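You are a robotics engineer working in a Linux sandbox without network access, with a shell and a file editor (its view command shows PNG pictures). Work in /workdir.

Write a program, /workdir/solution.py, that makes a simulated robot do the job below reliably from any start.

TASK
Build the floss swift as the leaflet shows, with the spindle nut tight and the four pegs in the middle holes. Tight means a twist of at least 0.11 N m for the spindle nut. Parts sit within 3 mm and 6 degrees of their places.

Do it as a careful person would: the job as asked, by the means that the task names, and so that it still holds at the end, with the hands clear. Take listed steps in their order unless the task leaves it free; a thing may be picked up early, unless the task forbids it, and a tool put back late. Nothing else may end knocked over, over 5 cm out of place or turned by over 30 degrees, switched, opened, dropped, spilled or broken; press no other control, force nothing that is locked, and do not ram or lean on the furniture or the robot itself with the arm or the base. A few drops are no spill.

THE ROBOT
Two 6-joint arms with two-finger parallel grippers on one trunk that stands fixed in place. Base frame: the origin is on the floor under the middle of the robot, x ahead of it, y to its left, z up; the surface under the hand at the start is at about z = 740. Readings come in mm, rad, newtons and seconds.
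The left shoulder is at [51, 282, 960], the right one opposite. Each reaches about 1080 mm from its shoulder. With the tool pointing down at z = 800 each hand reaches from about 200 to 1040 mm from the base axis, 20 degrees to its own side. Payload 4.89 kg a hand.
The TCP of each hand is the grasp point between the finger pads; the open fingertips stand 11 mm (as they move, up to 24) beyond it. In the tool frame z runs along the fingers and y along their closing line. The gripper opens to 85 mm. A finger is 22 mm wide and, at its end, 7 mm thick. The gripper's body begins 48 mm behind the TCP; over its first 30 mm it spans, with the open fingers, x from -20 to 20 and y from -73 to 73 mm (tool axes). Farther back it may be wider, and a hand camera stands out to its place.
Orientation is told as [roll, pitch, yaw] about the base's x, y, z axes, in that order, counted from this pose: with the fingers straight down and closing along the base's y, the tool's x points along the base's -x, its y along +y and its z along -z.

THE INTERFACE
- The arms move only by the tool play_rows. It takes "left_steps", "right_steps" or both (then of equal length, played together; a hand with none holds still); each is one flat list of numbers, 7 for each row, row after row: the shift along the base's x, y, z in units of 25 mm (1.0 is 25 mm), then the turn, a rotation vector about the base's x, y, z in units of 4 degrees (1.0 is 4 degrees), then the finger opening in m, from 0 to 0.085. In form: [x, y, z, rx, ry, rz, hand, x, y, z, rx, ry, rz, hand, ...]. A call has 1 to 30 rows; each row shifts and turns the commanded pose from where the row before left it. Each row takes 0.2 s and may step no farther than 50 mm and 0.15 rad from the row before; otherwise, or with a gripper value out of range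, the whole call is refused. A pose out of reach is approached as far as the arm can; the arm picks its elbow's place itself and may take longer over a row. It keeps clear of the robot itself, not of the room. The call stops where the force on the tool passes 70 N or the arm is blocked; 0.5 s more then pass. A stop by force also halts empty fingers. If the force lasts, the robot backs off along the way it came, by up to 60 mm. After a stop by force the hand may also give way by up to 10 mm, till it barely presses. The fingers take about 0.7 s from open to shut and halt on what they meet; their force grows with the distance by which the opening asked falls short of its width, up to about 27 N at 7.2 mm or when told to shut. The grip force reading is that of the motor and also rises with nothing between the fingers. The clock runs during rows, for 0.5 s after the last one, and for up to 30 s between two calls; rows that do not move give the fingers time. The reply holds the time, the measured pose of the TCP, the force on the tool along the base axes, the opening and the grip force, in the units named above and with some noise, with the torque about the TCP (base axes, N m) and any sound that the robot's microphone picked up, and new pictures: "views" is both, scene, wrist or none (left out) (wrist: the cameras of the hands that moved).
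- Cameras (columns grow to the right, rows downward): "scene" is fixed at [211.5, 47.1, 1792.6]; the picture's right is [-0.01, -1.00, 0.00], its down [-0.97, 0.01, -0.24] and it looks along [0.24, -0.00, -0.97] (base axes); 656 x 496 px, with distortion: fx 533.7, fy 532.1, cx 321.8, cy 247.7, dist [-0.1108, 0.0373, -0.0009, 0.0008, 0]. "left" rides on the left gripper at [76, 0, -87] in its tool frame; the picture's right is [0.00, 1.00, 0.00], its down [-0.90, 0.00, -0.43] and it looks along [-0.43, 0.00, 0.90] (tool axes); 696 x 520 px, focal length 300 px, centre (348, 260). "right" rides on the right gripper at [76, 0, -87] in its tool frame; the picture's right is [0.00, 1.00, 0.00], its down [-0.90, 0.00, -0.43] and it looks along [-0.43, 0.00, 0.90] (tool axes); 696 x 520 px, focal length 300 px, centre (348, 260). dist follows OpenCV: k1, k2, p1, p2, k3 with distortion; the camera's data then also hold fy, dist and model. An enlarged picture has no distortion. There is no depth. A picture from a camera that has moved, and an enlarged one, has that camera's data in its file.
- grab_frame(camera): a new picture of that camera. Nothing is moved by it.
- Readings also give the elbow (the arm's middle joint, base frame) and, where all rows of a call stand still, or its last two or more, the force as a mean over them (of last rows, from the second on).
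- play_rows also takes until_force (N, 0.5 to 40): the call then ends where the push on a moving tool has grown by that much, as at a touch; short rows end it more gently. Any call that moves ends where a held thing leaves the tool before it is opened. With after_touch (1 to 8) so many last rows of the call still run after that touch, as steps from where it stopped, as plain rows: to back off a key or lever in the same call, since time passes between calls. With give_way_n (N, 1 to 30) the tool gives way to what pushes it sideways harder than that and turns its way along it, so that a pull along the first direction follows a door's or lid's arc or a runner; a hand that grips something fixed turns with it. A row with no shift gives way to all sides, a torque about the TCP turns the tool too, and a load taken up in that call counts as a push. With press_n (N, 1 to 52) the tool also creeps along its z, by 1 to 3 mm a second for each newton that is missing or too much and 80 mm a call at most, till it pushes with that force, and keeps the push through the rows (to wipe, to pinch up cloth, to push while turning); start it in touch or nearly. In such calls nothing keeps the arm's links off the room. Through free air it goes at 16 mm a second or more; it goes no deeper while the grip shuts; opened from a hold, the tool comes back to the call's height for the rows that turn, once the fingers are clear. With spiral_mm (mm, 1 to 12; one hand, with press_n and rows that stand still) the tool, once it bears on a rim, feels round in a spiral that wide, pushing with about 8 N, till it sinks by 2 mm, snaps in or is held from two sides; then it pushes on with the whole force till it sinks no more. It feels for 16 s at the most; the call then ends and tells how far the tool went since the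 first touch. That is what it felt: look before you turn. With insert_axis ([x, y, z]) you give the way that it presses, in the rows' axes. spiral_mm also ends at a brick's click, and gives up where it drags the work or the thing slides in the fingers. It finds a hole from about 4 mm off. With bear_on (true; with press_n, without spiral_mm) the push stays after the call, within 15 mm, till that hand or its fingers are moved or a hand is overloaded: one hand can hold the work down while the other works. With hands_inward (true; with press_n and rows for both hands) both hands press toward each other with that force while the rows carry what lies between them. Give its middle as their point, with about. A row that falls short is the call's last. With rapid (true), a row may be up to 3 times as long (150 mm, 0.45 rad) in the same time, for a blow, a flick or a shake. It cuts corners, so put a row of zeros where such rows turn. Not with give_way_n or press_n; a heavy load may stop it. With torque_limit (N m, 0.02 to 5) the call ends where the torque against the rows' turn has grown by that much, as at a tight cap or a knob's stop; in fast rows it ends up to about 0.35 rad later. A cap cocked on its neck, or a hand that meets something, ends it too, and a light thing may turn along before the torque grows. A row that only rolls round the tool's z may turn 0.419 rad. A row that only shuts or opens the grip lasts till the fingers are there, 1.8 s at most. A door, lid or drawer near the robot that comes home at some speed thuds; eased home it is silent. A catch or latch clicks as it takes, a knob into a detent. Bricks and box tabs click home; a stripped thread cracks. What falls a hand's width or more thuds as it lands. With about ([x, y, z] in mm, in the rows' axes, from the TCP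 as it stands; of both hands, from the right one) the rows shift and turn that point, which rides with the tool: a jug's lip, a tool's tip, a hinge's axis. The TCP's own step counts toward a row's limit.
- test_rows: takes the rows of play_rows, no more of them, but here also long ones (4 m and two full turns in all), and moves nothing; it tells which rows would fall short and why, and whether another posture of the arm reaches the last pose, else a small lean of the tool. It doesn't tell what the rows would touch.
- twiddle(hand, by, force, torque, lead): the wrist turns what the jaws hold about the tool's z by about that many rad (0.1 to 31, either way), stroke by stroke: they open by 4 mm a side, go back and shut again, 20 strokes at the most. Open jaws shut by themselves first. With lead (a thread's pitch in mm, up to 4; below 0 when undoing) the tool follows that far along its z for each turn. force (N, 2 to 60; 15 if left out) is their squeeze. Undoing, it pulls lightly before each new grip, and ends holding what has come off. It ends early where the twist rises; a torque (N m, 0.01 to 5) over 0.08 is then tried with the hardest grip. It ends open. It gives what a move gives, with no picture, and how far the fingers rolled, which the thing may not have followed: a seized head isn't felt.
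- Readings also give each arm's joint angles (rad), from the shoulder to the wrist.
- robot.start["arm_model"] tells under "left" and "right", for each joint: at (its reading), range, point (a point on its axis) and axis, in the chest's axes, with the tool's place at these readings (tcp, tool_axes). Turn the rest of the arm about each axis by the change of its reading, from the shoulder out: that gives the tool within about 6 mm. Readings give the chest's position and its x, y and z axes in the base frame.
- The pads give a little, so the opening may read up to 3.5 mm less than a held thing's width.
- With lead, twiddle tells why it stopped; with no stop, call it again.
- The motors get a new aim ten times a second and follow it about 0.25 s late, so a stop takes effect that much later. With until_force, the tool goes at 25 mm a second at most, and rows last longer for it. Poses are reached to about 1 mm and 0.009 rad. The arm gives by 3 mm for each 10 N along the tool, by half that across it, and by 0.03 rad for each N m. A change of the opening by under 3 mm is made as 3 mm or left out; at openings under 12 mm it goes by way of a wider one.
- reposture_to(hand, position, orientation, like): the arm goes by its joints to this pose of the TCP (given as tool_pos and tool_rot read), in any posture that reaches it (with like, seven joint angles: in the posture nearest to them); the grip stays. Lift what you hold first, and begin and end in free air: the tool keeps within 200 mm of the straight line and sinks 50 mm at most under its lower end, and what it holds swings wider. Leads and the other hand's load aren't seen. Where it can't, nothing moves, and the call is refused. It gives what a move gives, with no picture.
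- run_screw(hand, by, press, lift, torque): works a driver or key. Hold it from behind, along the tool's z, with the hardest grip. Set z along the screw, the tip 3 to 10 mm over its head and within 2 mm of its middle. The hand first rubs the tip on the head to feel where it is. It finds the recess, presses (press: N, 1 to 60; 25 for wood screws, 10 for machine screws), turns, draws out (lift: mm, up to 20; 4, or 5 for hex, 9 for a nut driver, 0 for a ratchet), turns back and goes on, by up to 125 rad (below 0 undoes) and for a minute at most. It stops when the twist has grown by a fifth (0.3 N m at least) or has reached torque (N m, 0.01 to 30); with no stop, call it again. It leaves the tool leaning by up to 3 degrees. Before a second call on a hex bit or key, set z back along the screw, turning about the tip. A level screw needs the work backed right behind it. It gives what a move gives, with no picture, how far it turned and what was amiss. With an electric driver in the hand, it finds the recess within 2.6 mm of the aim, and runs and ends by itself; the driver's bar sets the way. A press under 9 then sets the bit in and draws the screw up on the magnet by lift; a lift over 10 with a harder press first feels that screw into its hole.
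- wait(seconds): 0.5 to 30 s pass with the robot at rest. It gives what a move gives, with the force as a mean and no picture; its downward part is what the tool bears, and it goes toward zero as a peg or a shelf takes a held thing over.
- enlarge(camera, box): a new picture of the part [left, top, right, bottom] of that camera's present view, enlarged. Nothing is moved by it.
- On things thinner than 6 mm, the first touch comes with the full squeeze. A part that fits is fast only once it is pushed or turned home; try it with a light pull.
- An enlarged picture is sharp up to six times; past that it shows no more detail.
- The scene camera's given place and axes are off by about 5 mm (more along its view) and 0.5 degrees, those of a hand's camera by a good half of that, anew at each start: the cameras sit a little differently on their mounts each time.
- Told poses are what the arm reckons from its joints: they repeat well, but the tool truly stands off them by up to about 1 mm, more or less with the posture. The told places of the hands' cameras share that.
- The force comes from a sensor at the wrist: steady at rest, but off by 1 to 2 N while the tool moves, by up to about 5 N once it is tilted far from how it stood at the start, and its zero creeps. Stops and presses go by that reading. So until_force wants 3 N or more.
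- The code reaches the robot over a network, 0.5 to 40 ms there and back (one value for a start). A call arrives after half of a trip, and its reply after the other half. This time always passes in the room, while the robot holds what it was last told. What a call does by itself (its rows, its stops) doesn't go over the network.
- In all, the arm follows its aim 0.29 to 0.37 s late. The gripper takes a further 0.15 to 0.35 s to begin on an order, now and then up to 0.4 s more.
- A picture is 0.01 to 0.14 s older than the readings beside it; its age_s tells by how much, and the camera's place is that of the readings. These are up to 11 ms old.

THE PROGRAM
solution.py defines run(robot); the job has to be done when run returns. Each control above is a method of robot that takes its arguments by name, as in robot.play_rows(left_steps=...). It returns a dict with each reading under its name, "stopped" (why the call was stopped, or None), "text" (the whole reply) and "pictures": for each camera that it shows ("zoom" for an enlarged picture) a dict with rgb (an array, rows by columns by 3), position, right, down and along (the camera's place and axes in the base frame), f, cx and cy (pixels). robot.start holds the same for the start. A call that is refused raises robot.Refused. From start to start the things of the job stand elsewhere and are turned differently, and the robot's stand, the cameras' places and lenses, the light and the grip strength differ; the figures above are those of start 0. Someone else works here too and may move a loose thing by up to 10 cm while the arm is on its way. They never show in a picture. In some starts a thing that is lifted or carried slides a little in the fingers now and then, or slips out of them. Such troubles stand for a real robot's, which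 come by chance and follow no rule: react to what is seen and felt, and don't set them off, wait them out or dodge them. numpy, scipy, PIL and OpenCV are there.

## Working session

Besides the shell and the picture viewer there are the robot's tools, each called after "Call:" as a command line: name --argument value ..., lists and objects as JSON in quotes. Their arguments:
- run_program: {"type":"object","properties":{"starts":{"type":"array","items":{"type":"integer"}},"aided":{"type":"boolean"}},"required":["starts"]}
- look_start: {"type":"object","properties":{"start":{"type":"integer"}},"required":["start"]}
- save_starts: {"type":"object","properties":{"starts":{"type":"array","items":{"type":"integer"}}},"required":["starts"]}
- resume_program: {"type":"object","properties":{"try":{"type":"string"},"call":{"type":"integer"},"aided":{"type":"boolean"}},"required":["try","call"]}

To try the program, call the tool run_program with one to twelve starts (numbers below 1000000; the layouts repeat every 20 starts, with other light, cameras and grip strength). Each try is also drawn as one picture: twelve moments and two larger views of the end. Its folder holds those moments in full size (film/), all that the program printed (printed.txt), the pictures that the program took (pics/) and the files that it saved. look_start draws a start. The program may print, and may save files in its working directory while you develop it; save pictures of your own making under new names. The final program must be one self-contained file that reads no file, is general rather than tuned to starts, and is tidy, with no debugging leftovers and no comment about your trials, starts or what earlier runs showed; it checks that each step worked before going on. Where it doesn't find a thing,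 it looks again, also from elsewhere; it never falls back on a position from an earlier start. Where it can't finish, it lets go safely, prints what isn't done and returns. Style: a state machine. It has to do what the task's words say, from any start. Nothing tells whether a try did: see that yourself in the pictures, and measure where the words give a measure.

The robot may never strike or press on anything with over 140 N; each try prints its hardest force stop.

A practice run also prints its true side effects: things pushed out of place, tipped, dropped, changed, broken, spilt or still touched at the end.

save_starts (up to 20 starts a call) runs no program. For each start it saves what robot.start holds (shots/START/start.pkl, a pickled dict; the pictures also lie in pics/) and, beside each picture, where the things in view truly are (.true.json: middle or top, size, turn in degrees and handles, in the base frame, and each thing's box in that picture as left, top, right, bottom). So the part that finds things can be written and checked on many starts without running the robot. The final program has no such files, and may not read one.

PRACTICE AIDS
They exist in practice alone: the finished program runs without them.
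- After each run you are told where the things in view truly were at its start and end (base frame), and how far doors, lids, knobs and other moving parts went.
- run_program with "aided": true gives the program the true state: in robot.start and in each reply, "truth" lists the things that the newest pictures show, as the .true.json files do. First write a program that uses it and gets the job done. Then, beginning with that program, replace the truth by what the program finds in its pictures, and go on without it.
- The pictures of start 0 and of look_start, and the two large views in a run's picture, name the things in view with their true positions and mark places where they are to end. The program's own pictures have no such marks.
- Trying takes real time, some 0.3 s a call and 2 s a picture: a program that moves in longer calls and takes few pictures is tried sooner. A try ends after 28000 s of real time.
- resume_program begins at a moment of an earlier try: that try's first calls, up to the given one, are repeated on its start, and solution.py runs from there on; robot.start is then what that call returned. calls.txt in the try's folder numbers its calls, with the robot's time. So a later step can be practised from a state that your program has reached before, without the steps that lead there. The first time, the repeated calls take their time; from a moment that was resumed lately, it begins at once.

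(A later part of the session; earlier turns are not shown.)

View /workdir/runs/055_start2006/film.png

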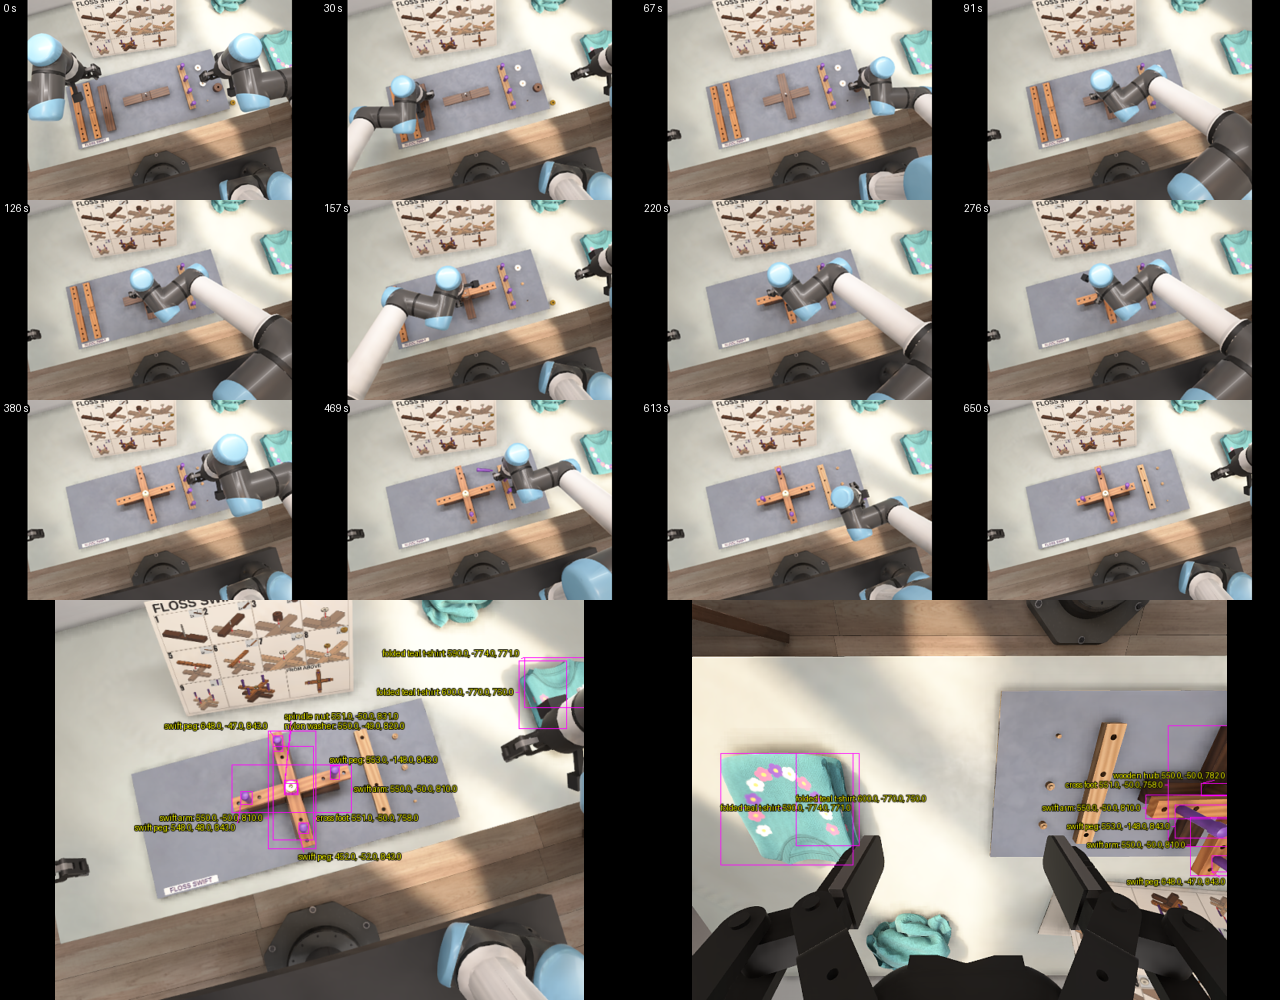

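View /workdir/runs/055_start2008/film.png

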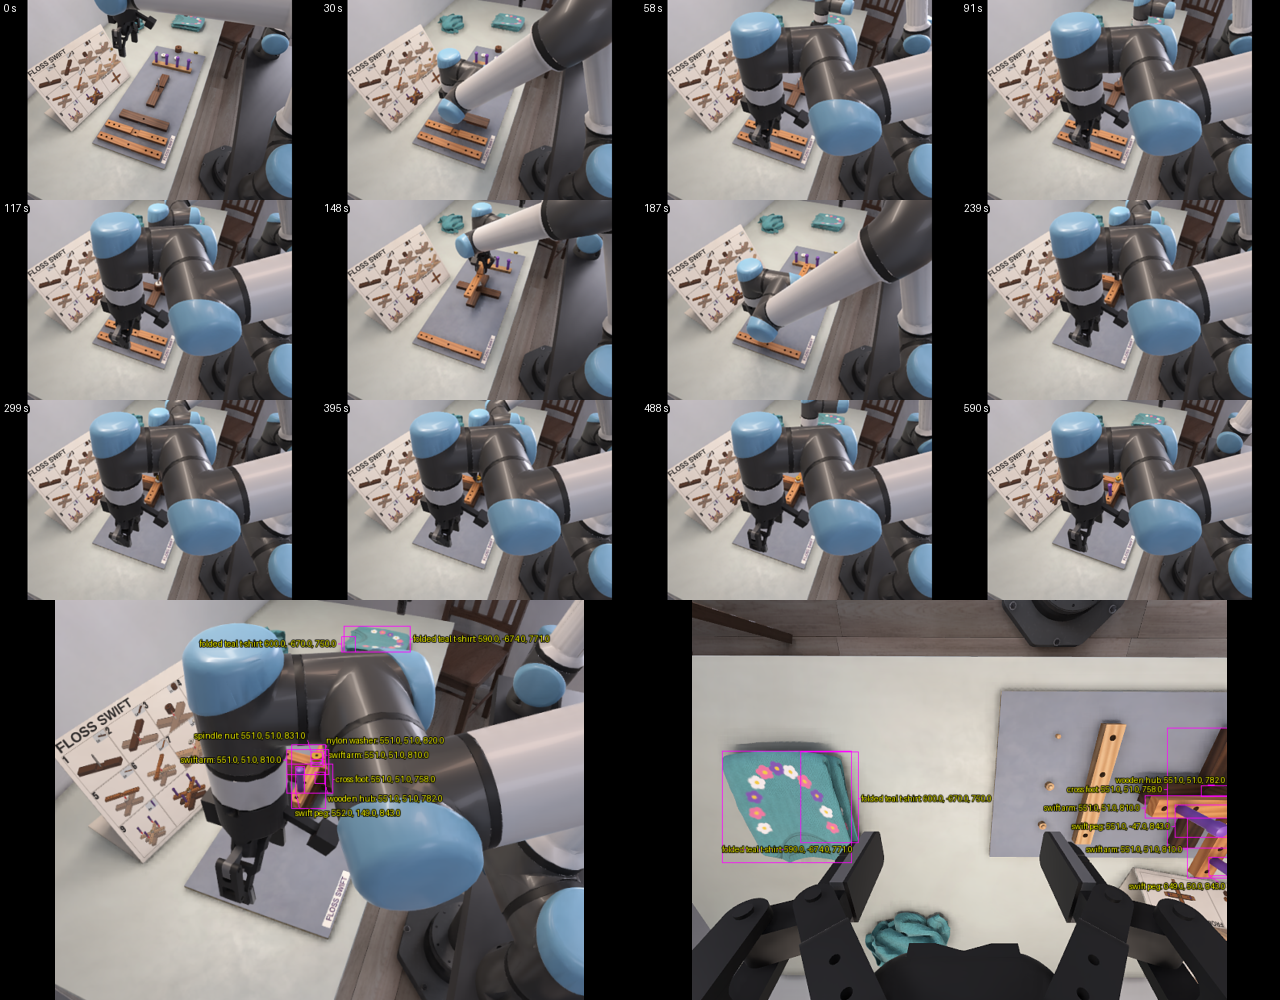

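```bash
cd /workdir && cp solution.py dev/clean_055.py && sed -n 1,620p solution.py
```

```text
"""Builds the floss swift: feet, hub, washers, arms, spindle nut and four pegs.

Lengths are in mm and angles in rad; a pose is a 4 x 4 matrix. Every part is found by fitting
the edges of its model to pictures of the hand cameras, and a state machine does the steps.
"""
from collections import Counter, namedtuple
from functools import lru_cache
from itertools import product

import cv2
import numpy as np
from scipy.spatial.transform import Rotation

# ---------------------------------------------------------------------------------- geometry

X, Y, Z = np.eye(3)
DEGREE = np.pi / 180
norm = np.linalg.norm


def pose(place=(0, 0, 0), turn=(0, 0, 0)):
    """The pose at a place, turned by a rotation vector."""
    matrix = np.eye(4)
    matrix[:3, :3] = cv2.Rodrigues(np.array(turn, float))[0]
    matrix[:3, 3] = place
    return matrix


def inverse(matrix):
    return np.linalg.inv(matrix)


def carry(matrix, points):
    return np.asarray(points, float) @ matrix[:3, :3].T + matrix[:3, 3]


def nudged(matrix, shift=(0, 0, 0), turn=(0, 0, 0), about=None):
    """The pose turned about a point (its own origin by default), then shifted."""
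    about = matrix[:3, 3] if about is None else np.asarray(about, float)
    return pose(about + shift, turn) @ pose(-about) @ matrix


def raised(matrix, height):
    return nudged(matrix, height * Z)


def turn_between(first, second):
    return Rotation.from_matrix(second[:3, :3] @ first[:3, :3].T).as_rotvec()


def swing(first, second):
    """The shortest turn that takes one direction to another."""
    axis = np.cross(first, second)
    return unit(axis) * np.arctan2(norm(axis), np.dot(first, second))


def unit(vectors):
    return vectors / np.maximum(norm(vectors, axis=-1, keepdims=True), 1e-9)


def wrap(angle, period=2 * np.pi):
    return (angle + period / 2) % period - period / 2


def ramp(values, low, high):
    return np.clip((values - low) / (high - low), 0, 1)


def level(angle):
    """The level direction at an angle from x."""
    return np.array([np.cos(angle), np.sin(angle), 0])


def heading(matrix):
    return np.arctan2(matrix[1, 0], matrix[0, 0])


def lean(matrix):
    """The angle between a pose's z axis and the vertical, either way up."""
    return np.arccos(min(1.0, abs(matrix[2, 2])))


def levelled(matrix):
    """The pose with its z axis made vertical, the way up that it is."""
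    return nudged(matrix, turn=swing(matrix[:3, 2], np.copysign(Z, matrix[2, 2])))


class Solids:
    """A set of boxes and cylinders, each with a pose and half sizes."""

    def __init__(self, poses=(), halves=(), rounds=()):
        self.poses = np.array(poses, float).reshape(-1, 4, 4)
        self.halves = np.array(halves, float).reshape(-1, 3)
        self.rounds = np.array(rounds, bool)

    def __add__(self, other):
        return Solids(np.r_[self.poses, other.poses], np.r_[self.halves, other.halves],
                      np.r_[self.rounds, other.rounds])

    def __iter__(self):
        return (Solids(*each) for each in zip(self.poses, self.halves, self.rounds[:, None]))

    def at(self, matrix):
        return Solids(matrix @ self.poses, self.halves, self.rounds)

    def only(self, keep):
        return Solids(self.poses[keep], self.halves[keep], self.rounds[keep])

    def near(self, points, reach):
        """Those that may come within reach of the points."""
        middle = (points.max(0) + points.min(0)) / 2
        return self.only(self.distances(middle[None])[:, 0] < norm(points - middle, axis=1).max() + reach)

    def tops(self):
        return self.poses[:, 2, 3] + (np.abs(self.poses[:, 2, :3]) * self.halves).sum(1)

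    def local(self, points):
        return (points[None] - self.poses[:, None, :3, 3]) @ self.poses[:, :3, :3]

    def distances(self, points):
        """Signed distances, a row for each solid and a column for each point."""
        local = self.local(points)
        beyond = np.abs(local) - self.halves[:, None]
        tubes = local[self.rounds]
        beyond[self.rounds, :, 0] = np.hypot(tubes[..., 0], tubes[..., 1]) - self.halves[self.rounds, :1]
        beyond[self.rounds, :, 1] = -1e3
        outside = np.maximum(beyond, 0)
        return np.sqrt(np.einsum('spk,spk->sp', outside, outside)) + np.minimum(beyond.max(2), 0)

    def clearance(self, points, enough=30.0):
        return self.near(points, enough).distances(points).min(initial=enough)

    def hide(self, eye, points, grow=0.0):
        """Which points lie behind one of the solids, seen from the eye."""
        start = self.local(eye[None])
        ray = self.local(points) - start + 1e-9
        halves = self.halves[:, None] + grow
        first, second = (-halves - start) / ray, (halves - start) / ray
        enter, leave = np.minimum(first, second).max(2), np.maximum(first, second).min(2)
        start, ray = start[self.rounds, :, :2], ray[self.rounds, :, :2]
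        speed = (ray ** 2).sum(2)
        middle = -(start * ray).sum(2) / speed
        square = middle ** 2 - ((start ** 2).sum(2) - halves[self.rounds, :, 0] ** 2) / speed
        half = np.sqrt(np.maximum(square, 0))
        enter[self.rounds] = np.maximum(enter[self.rounds], middle - half)
        leave[self.rounds] = np.minimum(leave[self.rounds], middle + half)
        return ((enter < leave) & (enter < 1) & (leave > 0)).any(0)

    def skin(self, spacing):
        """Points spread over the surfaces."""
        points = []
        for matrix, half, is_round in zip(self.poses, self.halves, self.rounds):
            counts = np.maximum(2 + is_round, np.ceil(2 * half / spacing).astype(int) + 1)
            grid = np.stack(np.meshgrid(*[np.linspace(-1, 1, n) for n in counts]), -1).reshape(-1, 3)
            grid = grid[np.abs(grid).max(1) > 0.999]
            if is_round:
                grid[:, :2] = unit(grid[:, :2]) * np.abs(grid[:, :2]).max(1, keepdims=True)
            points.append(carry(matrix, grid * half))
        return np.concatenate(points)


def box(xs, ys, zs):
    spans = np.array([xs, ys, zs], float)
    return Solids(pose(spans.mean(1)), np.ptp(spans, axis=1) / 2, [False])


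def tube(radius, zs, x=0.0, y=0.0):
    return Solids(pose((x, y, np.mean(zs))), (radius, radius, np.ptp(zs) / 2), [True])


def link(first, second, thickness, half_width):
    """A box between two points of the y-z plane."""
    first, second = np.r_[0.0, first], np.r_[0.0, second]
    return Solids(pose((first + second) / 2, swing(Z, unit(second - first))),
                  (half_width, thickness / 2, norm(second - first) / 2 + thickness / 3), [False])


# ------------------------------------------------------------------------------------ models

def line(first, second, spacing=3.0):
    """An edge: rows of a point and the edge's direction there."""
    first, second = np.array(first, float), np.array(second, float)
    count = max(4, int(norm(second - first) / spacing))
    points = first + np.outer(np.linspace(0, 1, count + 2)[1:-1], second - first)
    return np.c_[points, np.tile(unit(second - first), (count, 1))]


def ring(radius, z, x=0.0, y=0.0):
    angle = np.linspace(0, 2 * np.pi, int(14 + 1.5 * radius), endpoint=False)
    cos, sin = np.cos(angle), np.sin(angle)
    return np.c_[x + radius * cos, y + radius * sin, z + 0 * cos, -sin, cos, 0 * cos]


def box_edges(xs, ys, zs, spacing):
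    """The level edges of a box."""
    return ([line((xs[0], y, z), (xs[1], y, z), spacing) for y in ys for z in zs]
            + [line((x, ys[0], z), (x, ys[1], z), spacing) for x in xs for z in zs])


class Shape:
    """A rigid thing: its solids, its sharp edges, and the flanks of what is turned about its z."""

    def __init__(self, name, tint, solids, edges, flanks=(), width=0.0, bulk=None):
        self.name, self.tint, self.solids, self.width = name, tint, solids, width
        self.edges, self.flanks = edges, flanks
        self.bulk = solids if bulk is None else bulk
        self.points = self.bulk.skin(max(5.0, np.max(self.bulk.halves) / 20))
        self.is_round = bool(self.bulk.rounds.all())
        self.height = np.ptp(self.points[:, 2])

    def outline(self, eye):
        """Samples of all edges as seen from the eye, and the number of each one's edge."""
        edges = list(self.edges)
        bearing, reach = np.arctan2(eye[1], eye[0]), np.hypot(eye[0], eye[1])
        for (r0, z0), (r1, z1) in self.flanks:
            cos = (r0 + (r1 - r0) * (eye[2] - z0) / (z1 - z0)) / max(reach, 1e-6)
            if abs(cos) < 0.9:
                for angle in bearing + np.arccos(cos) * np.array([-1, 1]):
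                    edges.append(line(r0 * level(angle) + z0 * Z, r1 * level(angle) + z1 * Z, 2.0))
        return np.concatenate(edges), np.repeat(np.arange(len(edges)), [len(e) for e in edges])


def bar_parts(length, width, height, notch, holes):
    """Solids and edges of a bar along x with a half-lap notch in its top."""
    end, side, top, lip = length / 2, width / 2, height / 2, notch / 2 + NOTCH_CHAMFER
    sides = (-side, side)
    solids = box((-end, end), sides, (-top, 0))
    edges = [line((-end, y, -top), (end, y, -top)) for y in sides]
    edges += [line((-notch / 2, y, 0), (notch / 2, y, 0)) for y in sides]
    for way in (-1, 1):
        solids += box((way * notch / 2, way * end), sides, (-top, top))
        edges += [line((way * lip, y, top), (way * end, y, top)) for y in sides]
        edges += [line((way * end, y, -top), (way * end, y, top)) for y in sides]
        edges += [line((way * x, -side, z), (way * x, side, z))
                  for x, z in ((end, -top), (end, top), (lip, top), (notch / 2, 0))]
    edges += [ring(4.25 if x else 4.4, z, x) for x in holes for z in (-top, top if x else 0)]
    return solids, edges


def disc(name, tint, radius, height, chamfer, bore):
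    top = height / 2
    edges = [ring(r, way * z) for way in (-1, 1)
             for r, z in ((radius, top - chamfer), (radius - chamfer, top), (bore, top))]
    flank = ((radius, chamfer - top), (radius, top - chamfer))
    solids = tube(radius, (chamfer - top, top - chamfer)) + tube(radius - chamfer, (-top, top))
    return Shape(name, tint, solids, edges, [flank], 2 * radius)


def spindle_foot():
    solids, edges = bar_parts(220, 40, 18, 40.3, ())
    rod = tube(4, (0, SHOULDER)) + tube(3, (SHOULDER, TIP - 1))
    edges += [ring(3.9, SHOULDER + 0.3), ring(2.05, TIP + 0.2)]
    flanks = [((4, 2), (4, SHOULDER - 1)), ((3, SHOULDER), (3, TIP - 1))]
    return Shape('spindle foot', 'wood', solids + rod, edges, flanks, 40, solids)


def feet():
    """The spindle foot with the cross foot on it."""
    edges = [np.c_[carry(CROSSWISE, edge[:, :3]), edge[:, 3:] @ CROSSWISE[:3, :3].T] for edge in CROSS_FOOT.edges]
    return Shape('feet', 'wood', SPINDLE_FOOT.solids + CROSS_FOOT.solids.at(CROSSWISE),
                 SPINDLE_FOOT.edges + edges, SPINDLE_FOOT.flanks)


def nut():
    """A knurled head on a collar."""
    head, collar = ((12.8, -3), (12.8, 6)), ((7, -7), (7, -3))
    solids = tube(12.7, (-2.3, 6.2)) + tube(12.05, (-3, 7)) + tube(7, (-7, -3))
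    edges = [ring(12.05, 7), ring(4.42, 7), ring(12.05, -3), ring(7, -7), ring(3.35, -7)]
    return Shape('spindle nut', 'brass', solids, edges, [head, collar], 25.4)


def peg():
    stem, body, head = ((3.9, -38.3), (3.95, -25.5)), ((7.5, -25.5), (7.5, 26.5)), ((9.38, 26.6), (9.62, 33))
    solids = (tube(3.95, (-38, -25.5)) + tube(2.7, (-39.5, -38)) + tube(7.45, (-25.5, 26.5))
              + tube(9.1, (26.5, 35)) + tube(7.85, (35, 38.5)))
    edges = [ring(*stem[0]), ring(*body[0]), ring(*head[0]), ring(7.95, 38.5)]
    return Shape('peg', 'purple', solids, edges, [stem, body, head], 18.6)


def board():
    """The board with its peg rack and pins, about the middle of the rack."""
    plate, rack = ((-155, 155), (-175, 565), (-17, -8)), ((-110.5, 110.5), (-15, 15), (-8, 8))
    pins = [tube(r, (-8, top), x, -80) for x in (-5, 75) for r, top in ((8, 1), (4, 6))]
    solids = sum(pins, box(*plate) + box(*rack) + tube(4, (-8, 0), -90, -80))
    edges = box_edges(*plate, 12.0) + box_edges(*rack, 6.0)
    return Shape('board', 'wood', solids, edges, bulk=box(*rack))


NOTCH_CHAMFER = 1.5
ARM_SEAT, SHOULDER, TIP = 52.0, 66.0, 75.0          # heights on the spindle, from the middle of its foot
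PEG_HOLE = 98.0                     # from the spindle to an arm's middle hole
PEG_STEM = 14.0
PEG_TIP = -39.5 * Z
TABLE_TOP = 740.0
OVER = pose(turn=np.pi * X)
AROUND = pose(turn=np.pi * Z)
CROSSWISE = pose(turn=90 * DEGREE * Z) @ OVER
NUT_TWIN = pose(4 * Z) @ OVER       # the nut the other way up, with its head's face in the same place

BOARD = board()
SPINDLE_FOOT = spindle_foot()
CROSS_FOOT = Shape('cross foot', 'wood', *bar_parts(220, 40, 18, 40.3, (0,)), width=40)
FEET = feet()
ARM = Shape('arm', 'wood', *bar_parts(270, 30, 16, 30.3, (-122, -98, -74, 0, 74, 98, 122)), width=30)
HUB = disc('hub', 'wood', 19.92, 30, 1.0, 5.15)
WASHER = disc('washer', 'white', 15, 5, 0.4, 4.85)
NUT = nut()
PEG = peg()
BARS, TWO_SIDED = (CROSS_FOOT, ARM), (HUB, WASHER)
TABLE = box((0, 1500), (-1500, 1500), (TABLE_TOP - 40, TABLE_TOP))


def fingertip(opening):
    """How far the fingertips stand beyond the TCP."""
    return 10.8 + np.sqrt(57.49 ** 2 - (37 - (85.3 - opening) / 2) ** 2) - 44


@lru_cache(maxsize=None)
def gripper(opening):
    """The solids of a hand in its tool frame."""
    tip, half = fingertip(opening), opening / 2
    solids = tube(37.5, (-150, -63)) + box((-11, 11), (-19, 19), (-63, -48.6))
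    for way in (-1, 1):
        inner, outer = (way * (half + 7.5), tip - 45), (way * (half + 25.5), tip - 51)
        solids += box((-11, 11), (way * half, way * (half + 7)), (tip - 37.4, tip - 2))
        solids += box((-9, 9), (way * half, way * (half + 7)), (tip - 2, tip))
        solids += box((-8, 8), (way * (half + 7), way * (half + 14)), (tip - 45, tip - 6.5))
        solids += link(inner, outer, 14, 13.5)
        solids += link((way * 13.2, -77.5), inner, 12, 19.5)
        solids += link((way * (55 + 0.15 * opening), -63 - 0.28 * opening), outer, 13, 19.5)
    return solids


@lru_cache(maxsize=None)
def hand_points(opening):
    """Points on a hand, on its camera and on its wrist, in the tool frame."""
    behind = box((30, 105), (-26, 26), (-122, -72)) + tube(50, (-300, -150))
    points = np.r_[gripper(opening).skin(7.0), behind.skin(16.0)]
    return points[(gripper(opening) + behind).distances(points).min(0) > -1]


def hand_marks(opening):
    """The edges of the finger pads and of the palm that a hand's own camera sees."""
    tip, edges = fingertip(opening), []
    for way in (-1, 1):
        face, rubber, back = way * (opening / 2 + np.array([0, 1.5, 6.56]))
        edges += [line(*ends, spacing) for *ends, spacing in (
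            ((-10.95, face, tip - 34), (-10.95, face, tip - 5), 2),
            ((-6, face, tip), (6, face, tip), 1.5),
            ((10.95, rubber, tip - 29), (10.95, rubber, tip - 5), 2),
            ((10.95, back, tip - 25), (10.95, back, tip - 5), 2),
            ((10.13, face, tip - 2.27), (10.13, back, tip - 2.27), 0.8),
            ((10.95, rubber, tip - 37.4), (10.95, back - 2 * way, tip - 37.4), 0.6),
            ((10.25, way * 7.86, -48.66), (10.25, way * 18.48, -48.66), 1),
            ((10.14, 0, -50.71), (10.25, way * 7.86, -48.66), 0.8),
            ((10.25, way * 18.48, -48.66), (11.35, way * 18.48, -51.66), 0.6))]
    return Shape('hand', None, tube(37.5, (-150, -140)), edges)


# ------------------------------------------------------------------------------------ vision

CAMERA_MOUNT = pose((76.2, 0, -86.6), -25.5 * DEGREE * Y) @ pose(turn=90 * DEGREE * Z)
COLOUR_AXES = np.float32([[0.3, 0.5, 0.2], [0.8, 0, -0.8], [-0.4, 0.8, -0.4]])


class View:
    """A picture of a hand's camera, as log brightness, red against blue and green against both."""

    def __init__(self, picture, tool, mount, opening, cast=(0, 0, 0)):
        self.tool, self.camera = tool, tool @ mount
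        self.eye = self.camera[:3, 3]
        self.focal, self.centre = picture['f'], np.array([picture['cx'], picture['cy']]) - 0.5
        rgb = picture['rgb'].astype(np.float32) + 16
        self.plain = cv2.transform(rgb, COLOUR_AXES)
        self.image = cv2.transform(np.log(rgb), COLOUR_AXES) - np.float32(cast)
        self.size = np.array(self.image.shape[1::-1])
        self.hand = gripper(round(opening)).at(tool)

    def project(self, points):
        local = (points - self.eye) @ self.camera[:3, :3]
        return local[..., :2] * (self.focal / np.maximum(local[..., 2:], 1.0)) + self.centre

    def pixel_size(self, points):
        return (points - self.eye) @ self.camera[:3, 2] / self.focal

    def covers(self, points, border=4):
        pixels = self.project(points)
        return ((pixels > border) & (pixels < self.size - 1 - border)).all(-1)

    def read(self, points, image=None):
        pixels = self.project(points).astype(np.float32)
        image = self.image if image is None else image
        return cv2.remap(image, pixels, None, cv2.INTER_LINEAR, borderMode=cv2.BORDER_REPLICATE)

    def cast(self):
        """The colour of the brighter half of the picture, which is taken for grey."""
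        pixels = self.image[::4, ::4].reshape(-1, 3)
        return np.median(pixels[pixels[:, 0] > np.median(pixels[:, 0])], 0) * (0, 1, 1)

    def tinted(self, tint, masks):
        """Two shares for each pixel: how much it has of a tint outside the masking solids, and how much is masked."""
        bright, red, green = cv2.split(cv2.GaussianBlur(self.image, (0, 0), 0.8))
        share = {'wood': lambda: ramp(red, 0.08, 0.18) * ramp(green, 0.16, 0.1) * ramp(green, -0.25, -0.15),
                 'brass': lambda: ramp(red, 0.2, 0.4) * ramp(green, 0.07, 0.14),
                 'purple': lambda: ramp(green, -0.12, -0.22),
                 'white': lambda: ramp(bright - np.median(bright), 0, 0.6) * ramp(red, 0.3, 0.15)}[tint]()
        shares = np.dstack([share, 0 * share])
        for solid in masks:
            hull = cv2.convexHull(self.project(solid.skin(50.0)).astype(np.int32))
            cv2.fillConvexPoly(shares, hull, (0, 1))
        return shares


class Trace:
    """The visible edge samples of a shape in one view, in the shape's own frame."""

    def __init__(self, view, shape, at, others, margin):
        samples, edges = shape.outline(carry(inverse(at), view.eye))
        keep = view.covers(carry(at, samples[:, :3]))
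        samples, edges = samples[keep], edges[keep]
        points = carry(at, samples[:, :3])
        keep = ~shape.solids.at(at).hide(view.eye, points, -0.12)
        samples, edges, points = samples[keep], edges[keep], points[keep]
        if others is not None and len(points):
            before = points + (4 * margin + 1) * unit(view.eye - points)
            around = (others + view.hand).near(np.r_[points, [view.eye]], margin)
            keep = ~(around.hide(view.eye, before, margin) | around.hide(view.eye, points, -0.6))
            samples, edges = samples[keep], edges[keep]
        self.view, self.samples, self.edges = view, samples, edges
        self.weights = np.minimum(1, np.sqrt(12 / np.bincount(edges, minlength=1)[edges]))

    def place(self, at):
        """The samples' points, their directions along the edge and those across it."""
        points, along = carry(at, self.samples[:, :3]), self.samples[:, 3:] @ at[:3, :3].T
        return points, along, unit(np.cross(along, points - self.view.eye))

    def scan(self, at, reach):
        """Looks across each edge for steps of colour and keeps their offsets and strengths."""
        self.points, along, self.across = self.place(at)
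        self.pixel = self.view.pixel_size(self.points)
        step = np.maximum(0.7 * self.pixel, reach / 14)[:, None]
        offsets = np.arange(-16, 17) * step
        lines = self.points[:, None] + offsets[..., None] * self.across[:, None]
        aside = (along * np.minimum(1.5 * step, 1.2 * self.pixel[:, None] + 0.2))[:, None]
        colour = sum(self.view.read(lines + k * aside, self.view.plain) for k in (-1, 0, 1))
        change = norm(colour[:, 2:] - colour[:, :-2], axis=2) / colour[:, 8:-8, :1].mean(1)
        before, here, after = change[:, :-2], change[:, 1:-1], change[:, 2:]
        peak = (here >= before) & (here > after)
        bend = np.minimum(before - 2 * here + after, -1e-6)
        self.offsets = offsets[:, 2:-2] + step * np.clip((before - after) / (2 * bend), -1, 1)
        contrast = np.maximum(here - np.quantile(change, 0.3, axis=1)[:, None], 0)
        noise = 0.015 + 1.5 * np.median(change)
        self.strengths = peak * contrast ** 2 / (contrast ** 2 + noise ** 2)
        self.strengths *= 0.6 + 0.4 * contrast / (contrast + 0.3)

    def match(self, at, spread):
        """For each sample: its point, the offset to the likeliest step and the trust in that."""
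        points = carry(at, self.samples[:, :3])
        gaps = self.offsets - ((points - self.points) * self.across).sum(1)[:, None]
        spread = np.maximum(spread, 0.8 * self.pixel)[:, None]
        trust = self.strengths * np.exp(-0.5 * (gaps / spread) ** 2)
        rows, best = np.arange(len(points)), trust.argmax(1)
        return points, gaps[rows, best], trust[rows, best]


class Fit:
    """A shape's pose, with the share of its visible edges that the pictures bear out."""

    def __init__(self, at, quality=0.0, seen=0.0):
        self.at, self.quality, self.seen = at, quality, seen

    @property
    def merit(self):
        return self.quality * self.seen / (self.seen + 15)


def sweep(views, shape, starts, reach, others):
    """Slides each start level to where its edges meet most contrast; gives them best first."""
    grain = max(1.0, reach / 7, min(view.pixel_size(starts[0][:3, 3]) for view in views))
    steps = np.arange(-round(reach / grain), round(reach / grain) + 1) * grain
    shifts = np.stack(np.meshgrid(steps, steps), -1).reshape(-1, 2)
    scores, mass = np.zeros((len(starts), len(shifts))), np.full((len(starts), 1), 10.0)
    for view in views:
        blur = max(0.7 * grain / max(view.pixel_size(starts[0][:3, 3]), 0.02), 0.5)
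        image, traces = cv2.GaussianBlur(view.image, (0, 0), min(blur, 12)), {}
        for k, start in enumerate(starts):
            attitude = tuple(np.round(4 * start[:3, :3]).flat)
            if attitude not in traces:
                traces[attitude] = Trace(view, shape, start, others, 1.0)
            trace = traces[attitude]
            if len(trace.samples) < 8:
                continue
            every = 1 + len(trace.samples) // 160
            points, _, across = (part[::every] for part in trace.place(start))
            pixels = view.project(points)
            moves = np.stack([view.project(points + axis) - pixels for axis in (X, Y)], 1)
            middles = pixels[:, None] + shifts @ moves
            aside = (view.project(points + grain * across) - pixels)[:, None]
            sides = [cv2.remap(image, (middles + way * aside).astype(np.float32), None,
                               cv2.INTER_LINEAR, borderMode=cv2.BORDER_REPLICATE) for way in (-1, 1)]
            change = norm(sides[0] - sides[1], axis=2)
            scores[k] += every * trace.weights[::every] @ (change / (change + 0.15))
            mass[k] += trace.weights.sum()
    scores = scores / mass - 0.01 * (norm(shifts, axis=1) / max(reach, 1)) ** 2
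    return [nudged(starts[k], (*shifts[scores[k].argmax()], 0)) for k in np.argsort(-scores.max(1))], grain


def refine(views, shape, start, slack, others, reach=2.0, expected=None, axes=np.eye(3)):
    """Draws a shape's edges onto those in the pictures.

    slack tells how far the pose may stray from the expected one: three shifts in mm and three
    turns in degrees, along the given axes.
    """
    expected = start if expected is None else expected
    frame = np.kron(np.eye(2), axes)
    stiffness = frame @ np.diag((np.array(slack) * np.repeat([1, DEGREE], 3)) ** -2.0) @ frame.T
    at = start
    for span in (reach, max(reach / 3, 0.6), 0.5):
        traces = [Trace(view, shape, at, others, 0.6 + span / 3) for view in views]
        traces = [trace for trace in traces if len(trace.samples) >= 6]
        if not traces:
            return Fit(at)
        for trace in traces:
            trace.scan(at, span)
        for spread in span * np.array([0.7, 0.5, 0.35, 0.25]):
            stray = np.r_[at[:3, 3] - expected[:3, 3], turn_between(expected, at)]
            normal, pull = stiffness.copy(), -stiffness @ stray
            for trace in traces:
                points, gaps, trust = trace.match(at, spread)
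                rows = np.c_[trace.across, np.cross(points - at[:3, 3], trace.across)]
                weights = trust * trace.weights / (0.1 ** 2 + trace.pixel ** 2 + (spread / 2) ** 2)
                normal += rows.T @ (rows * weights[:, None])
                pull += rows.T @ (weights * gaps)
            step = np.linalg.solve(normal, pull)
            at = nudged(at, step[:3], step[3:])
    seen = sum(trace.weights.sum() for trace in traces)
    borne = sum(trace.weights @ np.minimum(1, trace.match(at, 0.25)[2] / 0.6) for trace in traces)
    return Fit(at, borne / seen, seen)


def match(views, shape, starts, reach, slack, others, tries=3, axes=np.eye(3)):
    """The best fit that is reached from the most promising of some unlike starts."""
    ranked, grain = sweep(views, shape, starts, reach, others)
    chosen = []
    for start in ranked:
        if not any(abs(start[2, 3] - other[2, 3]) < 1 and norm(turn_between(start, other)) < 0.3
                   for other in chosen):
            chosen.append(start)
    fits = [refine(views, shape, start, slack, others, 1.5 * grain + 0.5, axes=axes) for start in chosen[:tries]]
    if shape is NUT:
        fits += [refine(views, shape, fit.at @ NUT_TWIN, slack, others, 1.5, axes=axes) for fit in fits]
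    return max(fits, key=lambda fit: fit.merit)


def calibrate(picture, opening):
    """The camera's true pose on the hand, from where the pads and the palm appear."""
    view, shape, fits = View(picture, np.eye(4), CAMERA_MOUNT, opening), hand_marks(opening), []
    for depth in np.arange(-10, 11, 2.0):
        (start,), _ = sweep([view], shape, [pose(depth * Z)], 7.0, None)
        fits.append(refine([view], shape, start, (4, 4, 5, 0.4, 0.4, 0.4), None, 1.5, np.eye(4)))
    fit = max(fits, key=lambda fit: fit.merit)
    return Fit(inverse(fit.at) @ CAMERA_MOUNT, fit.quality, fit.seen)


# ----------------------------------------------------------------------------------- finding

CELL = 3.0
LYING_FLAT, LYING_ANYHOW = (5, 5, 0.5, 0.03, 0.03, 3), (5, 5, 5, 6, 6, 3)


class Thing:
    """A shape at a pose."""

    def __init__(self, shape, at):
        self.shape, self.at = shape, at

    @property
    def place(self):
        return self.at[:3, 3]

    @property
    def solids(self):
        return self.shape.solids.at(self.at)

    @property
    def points(self):
        return carry(self.at, self.shape.points)


def solids_of(things):
    return sum((thing.solids for thing in things), Solids())


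def yawed(sides, step, offsets):
    return [[pose(turn=(yaw + offset) * DEGREE * Z) @ side for offset in offsets for side in sides]
            for yaw in range(0, 180, step)]


@lru_cache(maxsize=None)
def postures(shape, lying):
    """The ways in which a shape may stand or lie, in groups that look alike from above."""
    if shape is PEG:
        return yawed([pose(turn=way * 90 * DEGREE * Y) for way in (-1, 1)], 15, (0, -5, 5)) if lying else [[pose()]]
    if shape.is_round:
        tilted = [pose(turn=tilt * DEGREE * level(way * DEGREE))
                  for tilt, step in ((22, 45), (50, 30), (90, 20)) for way in range(0, 360, step)]
        return [[pose()] + tilted + [OVER] * (shape is NUT)]
    return yawed({BOARD: [pose(), AROUND], SPINDLE_FOOT: [pose()]}.get(shape, [pose(), OVER]), 5, (0, -1.7, 1.7))


def rest_height(shape, at):
    """How high a shape's origin lies above what bears it; a standing peg rests on its shoulder."""
    height = -(shape.points @ at[2, :3]).min()
    if shape is BOARD:
        return height + 9
    return height - PEG_STEM if shape is PEG and at[2, 2] > 0.9 else height


@lru_cache(maxsize=None)
def stencils(shape, lying, group):
```

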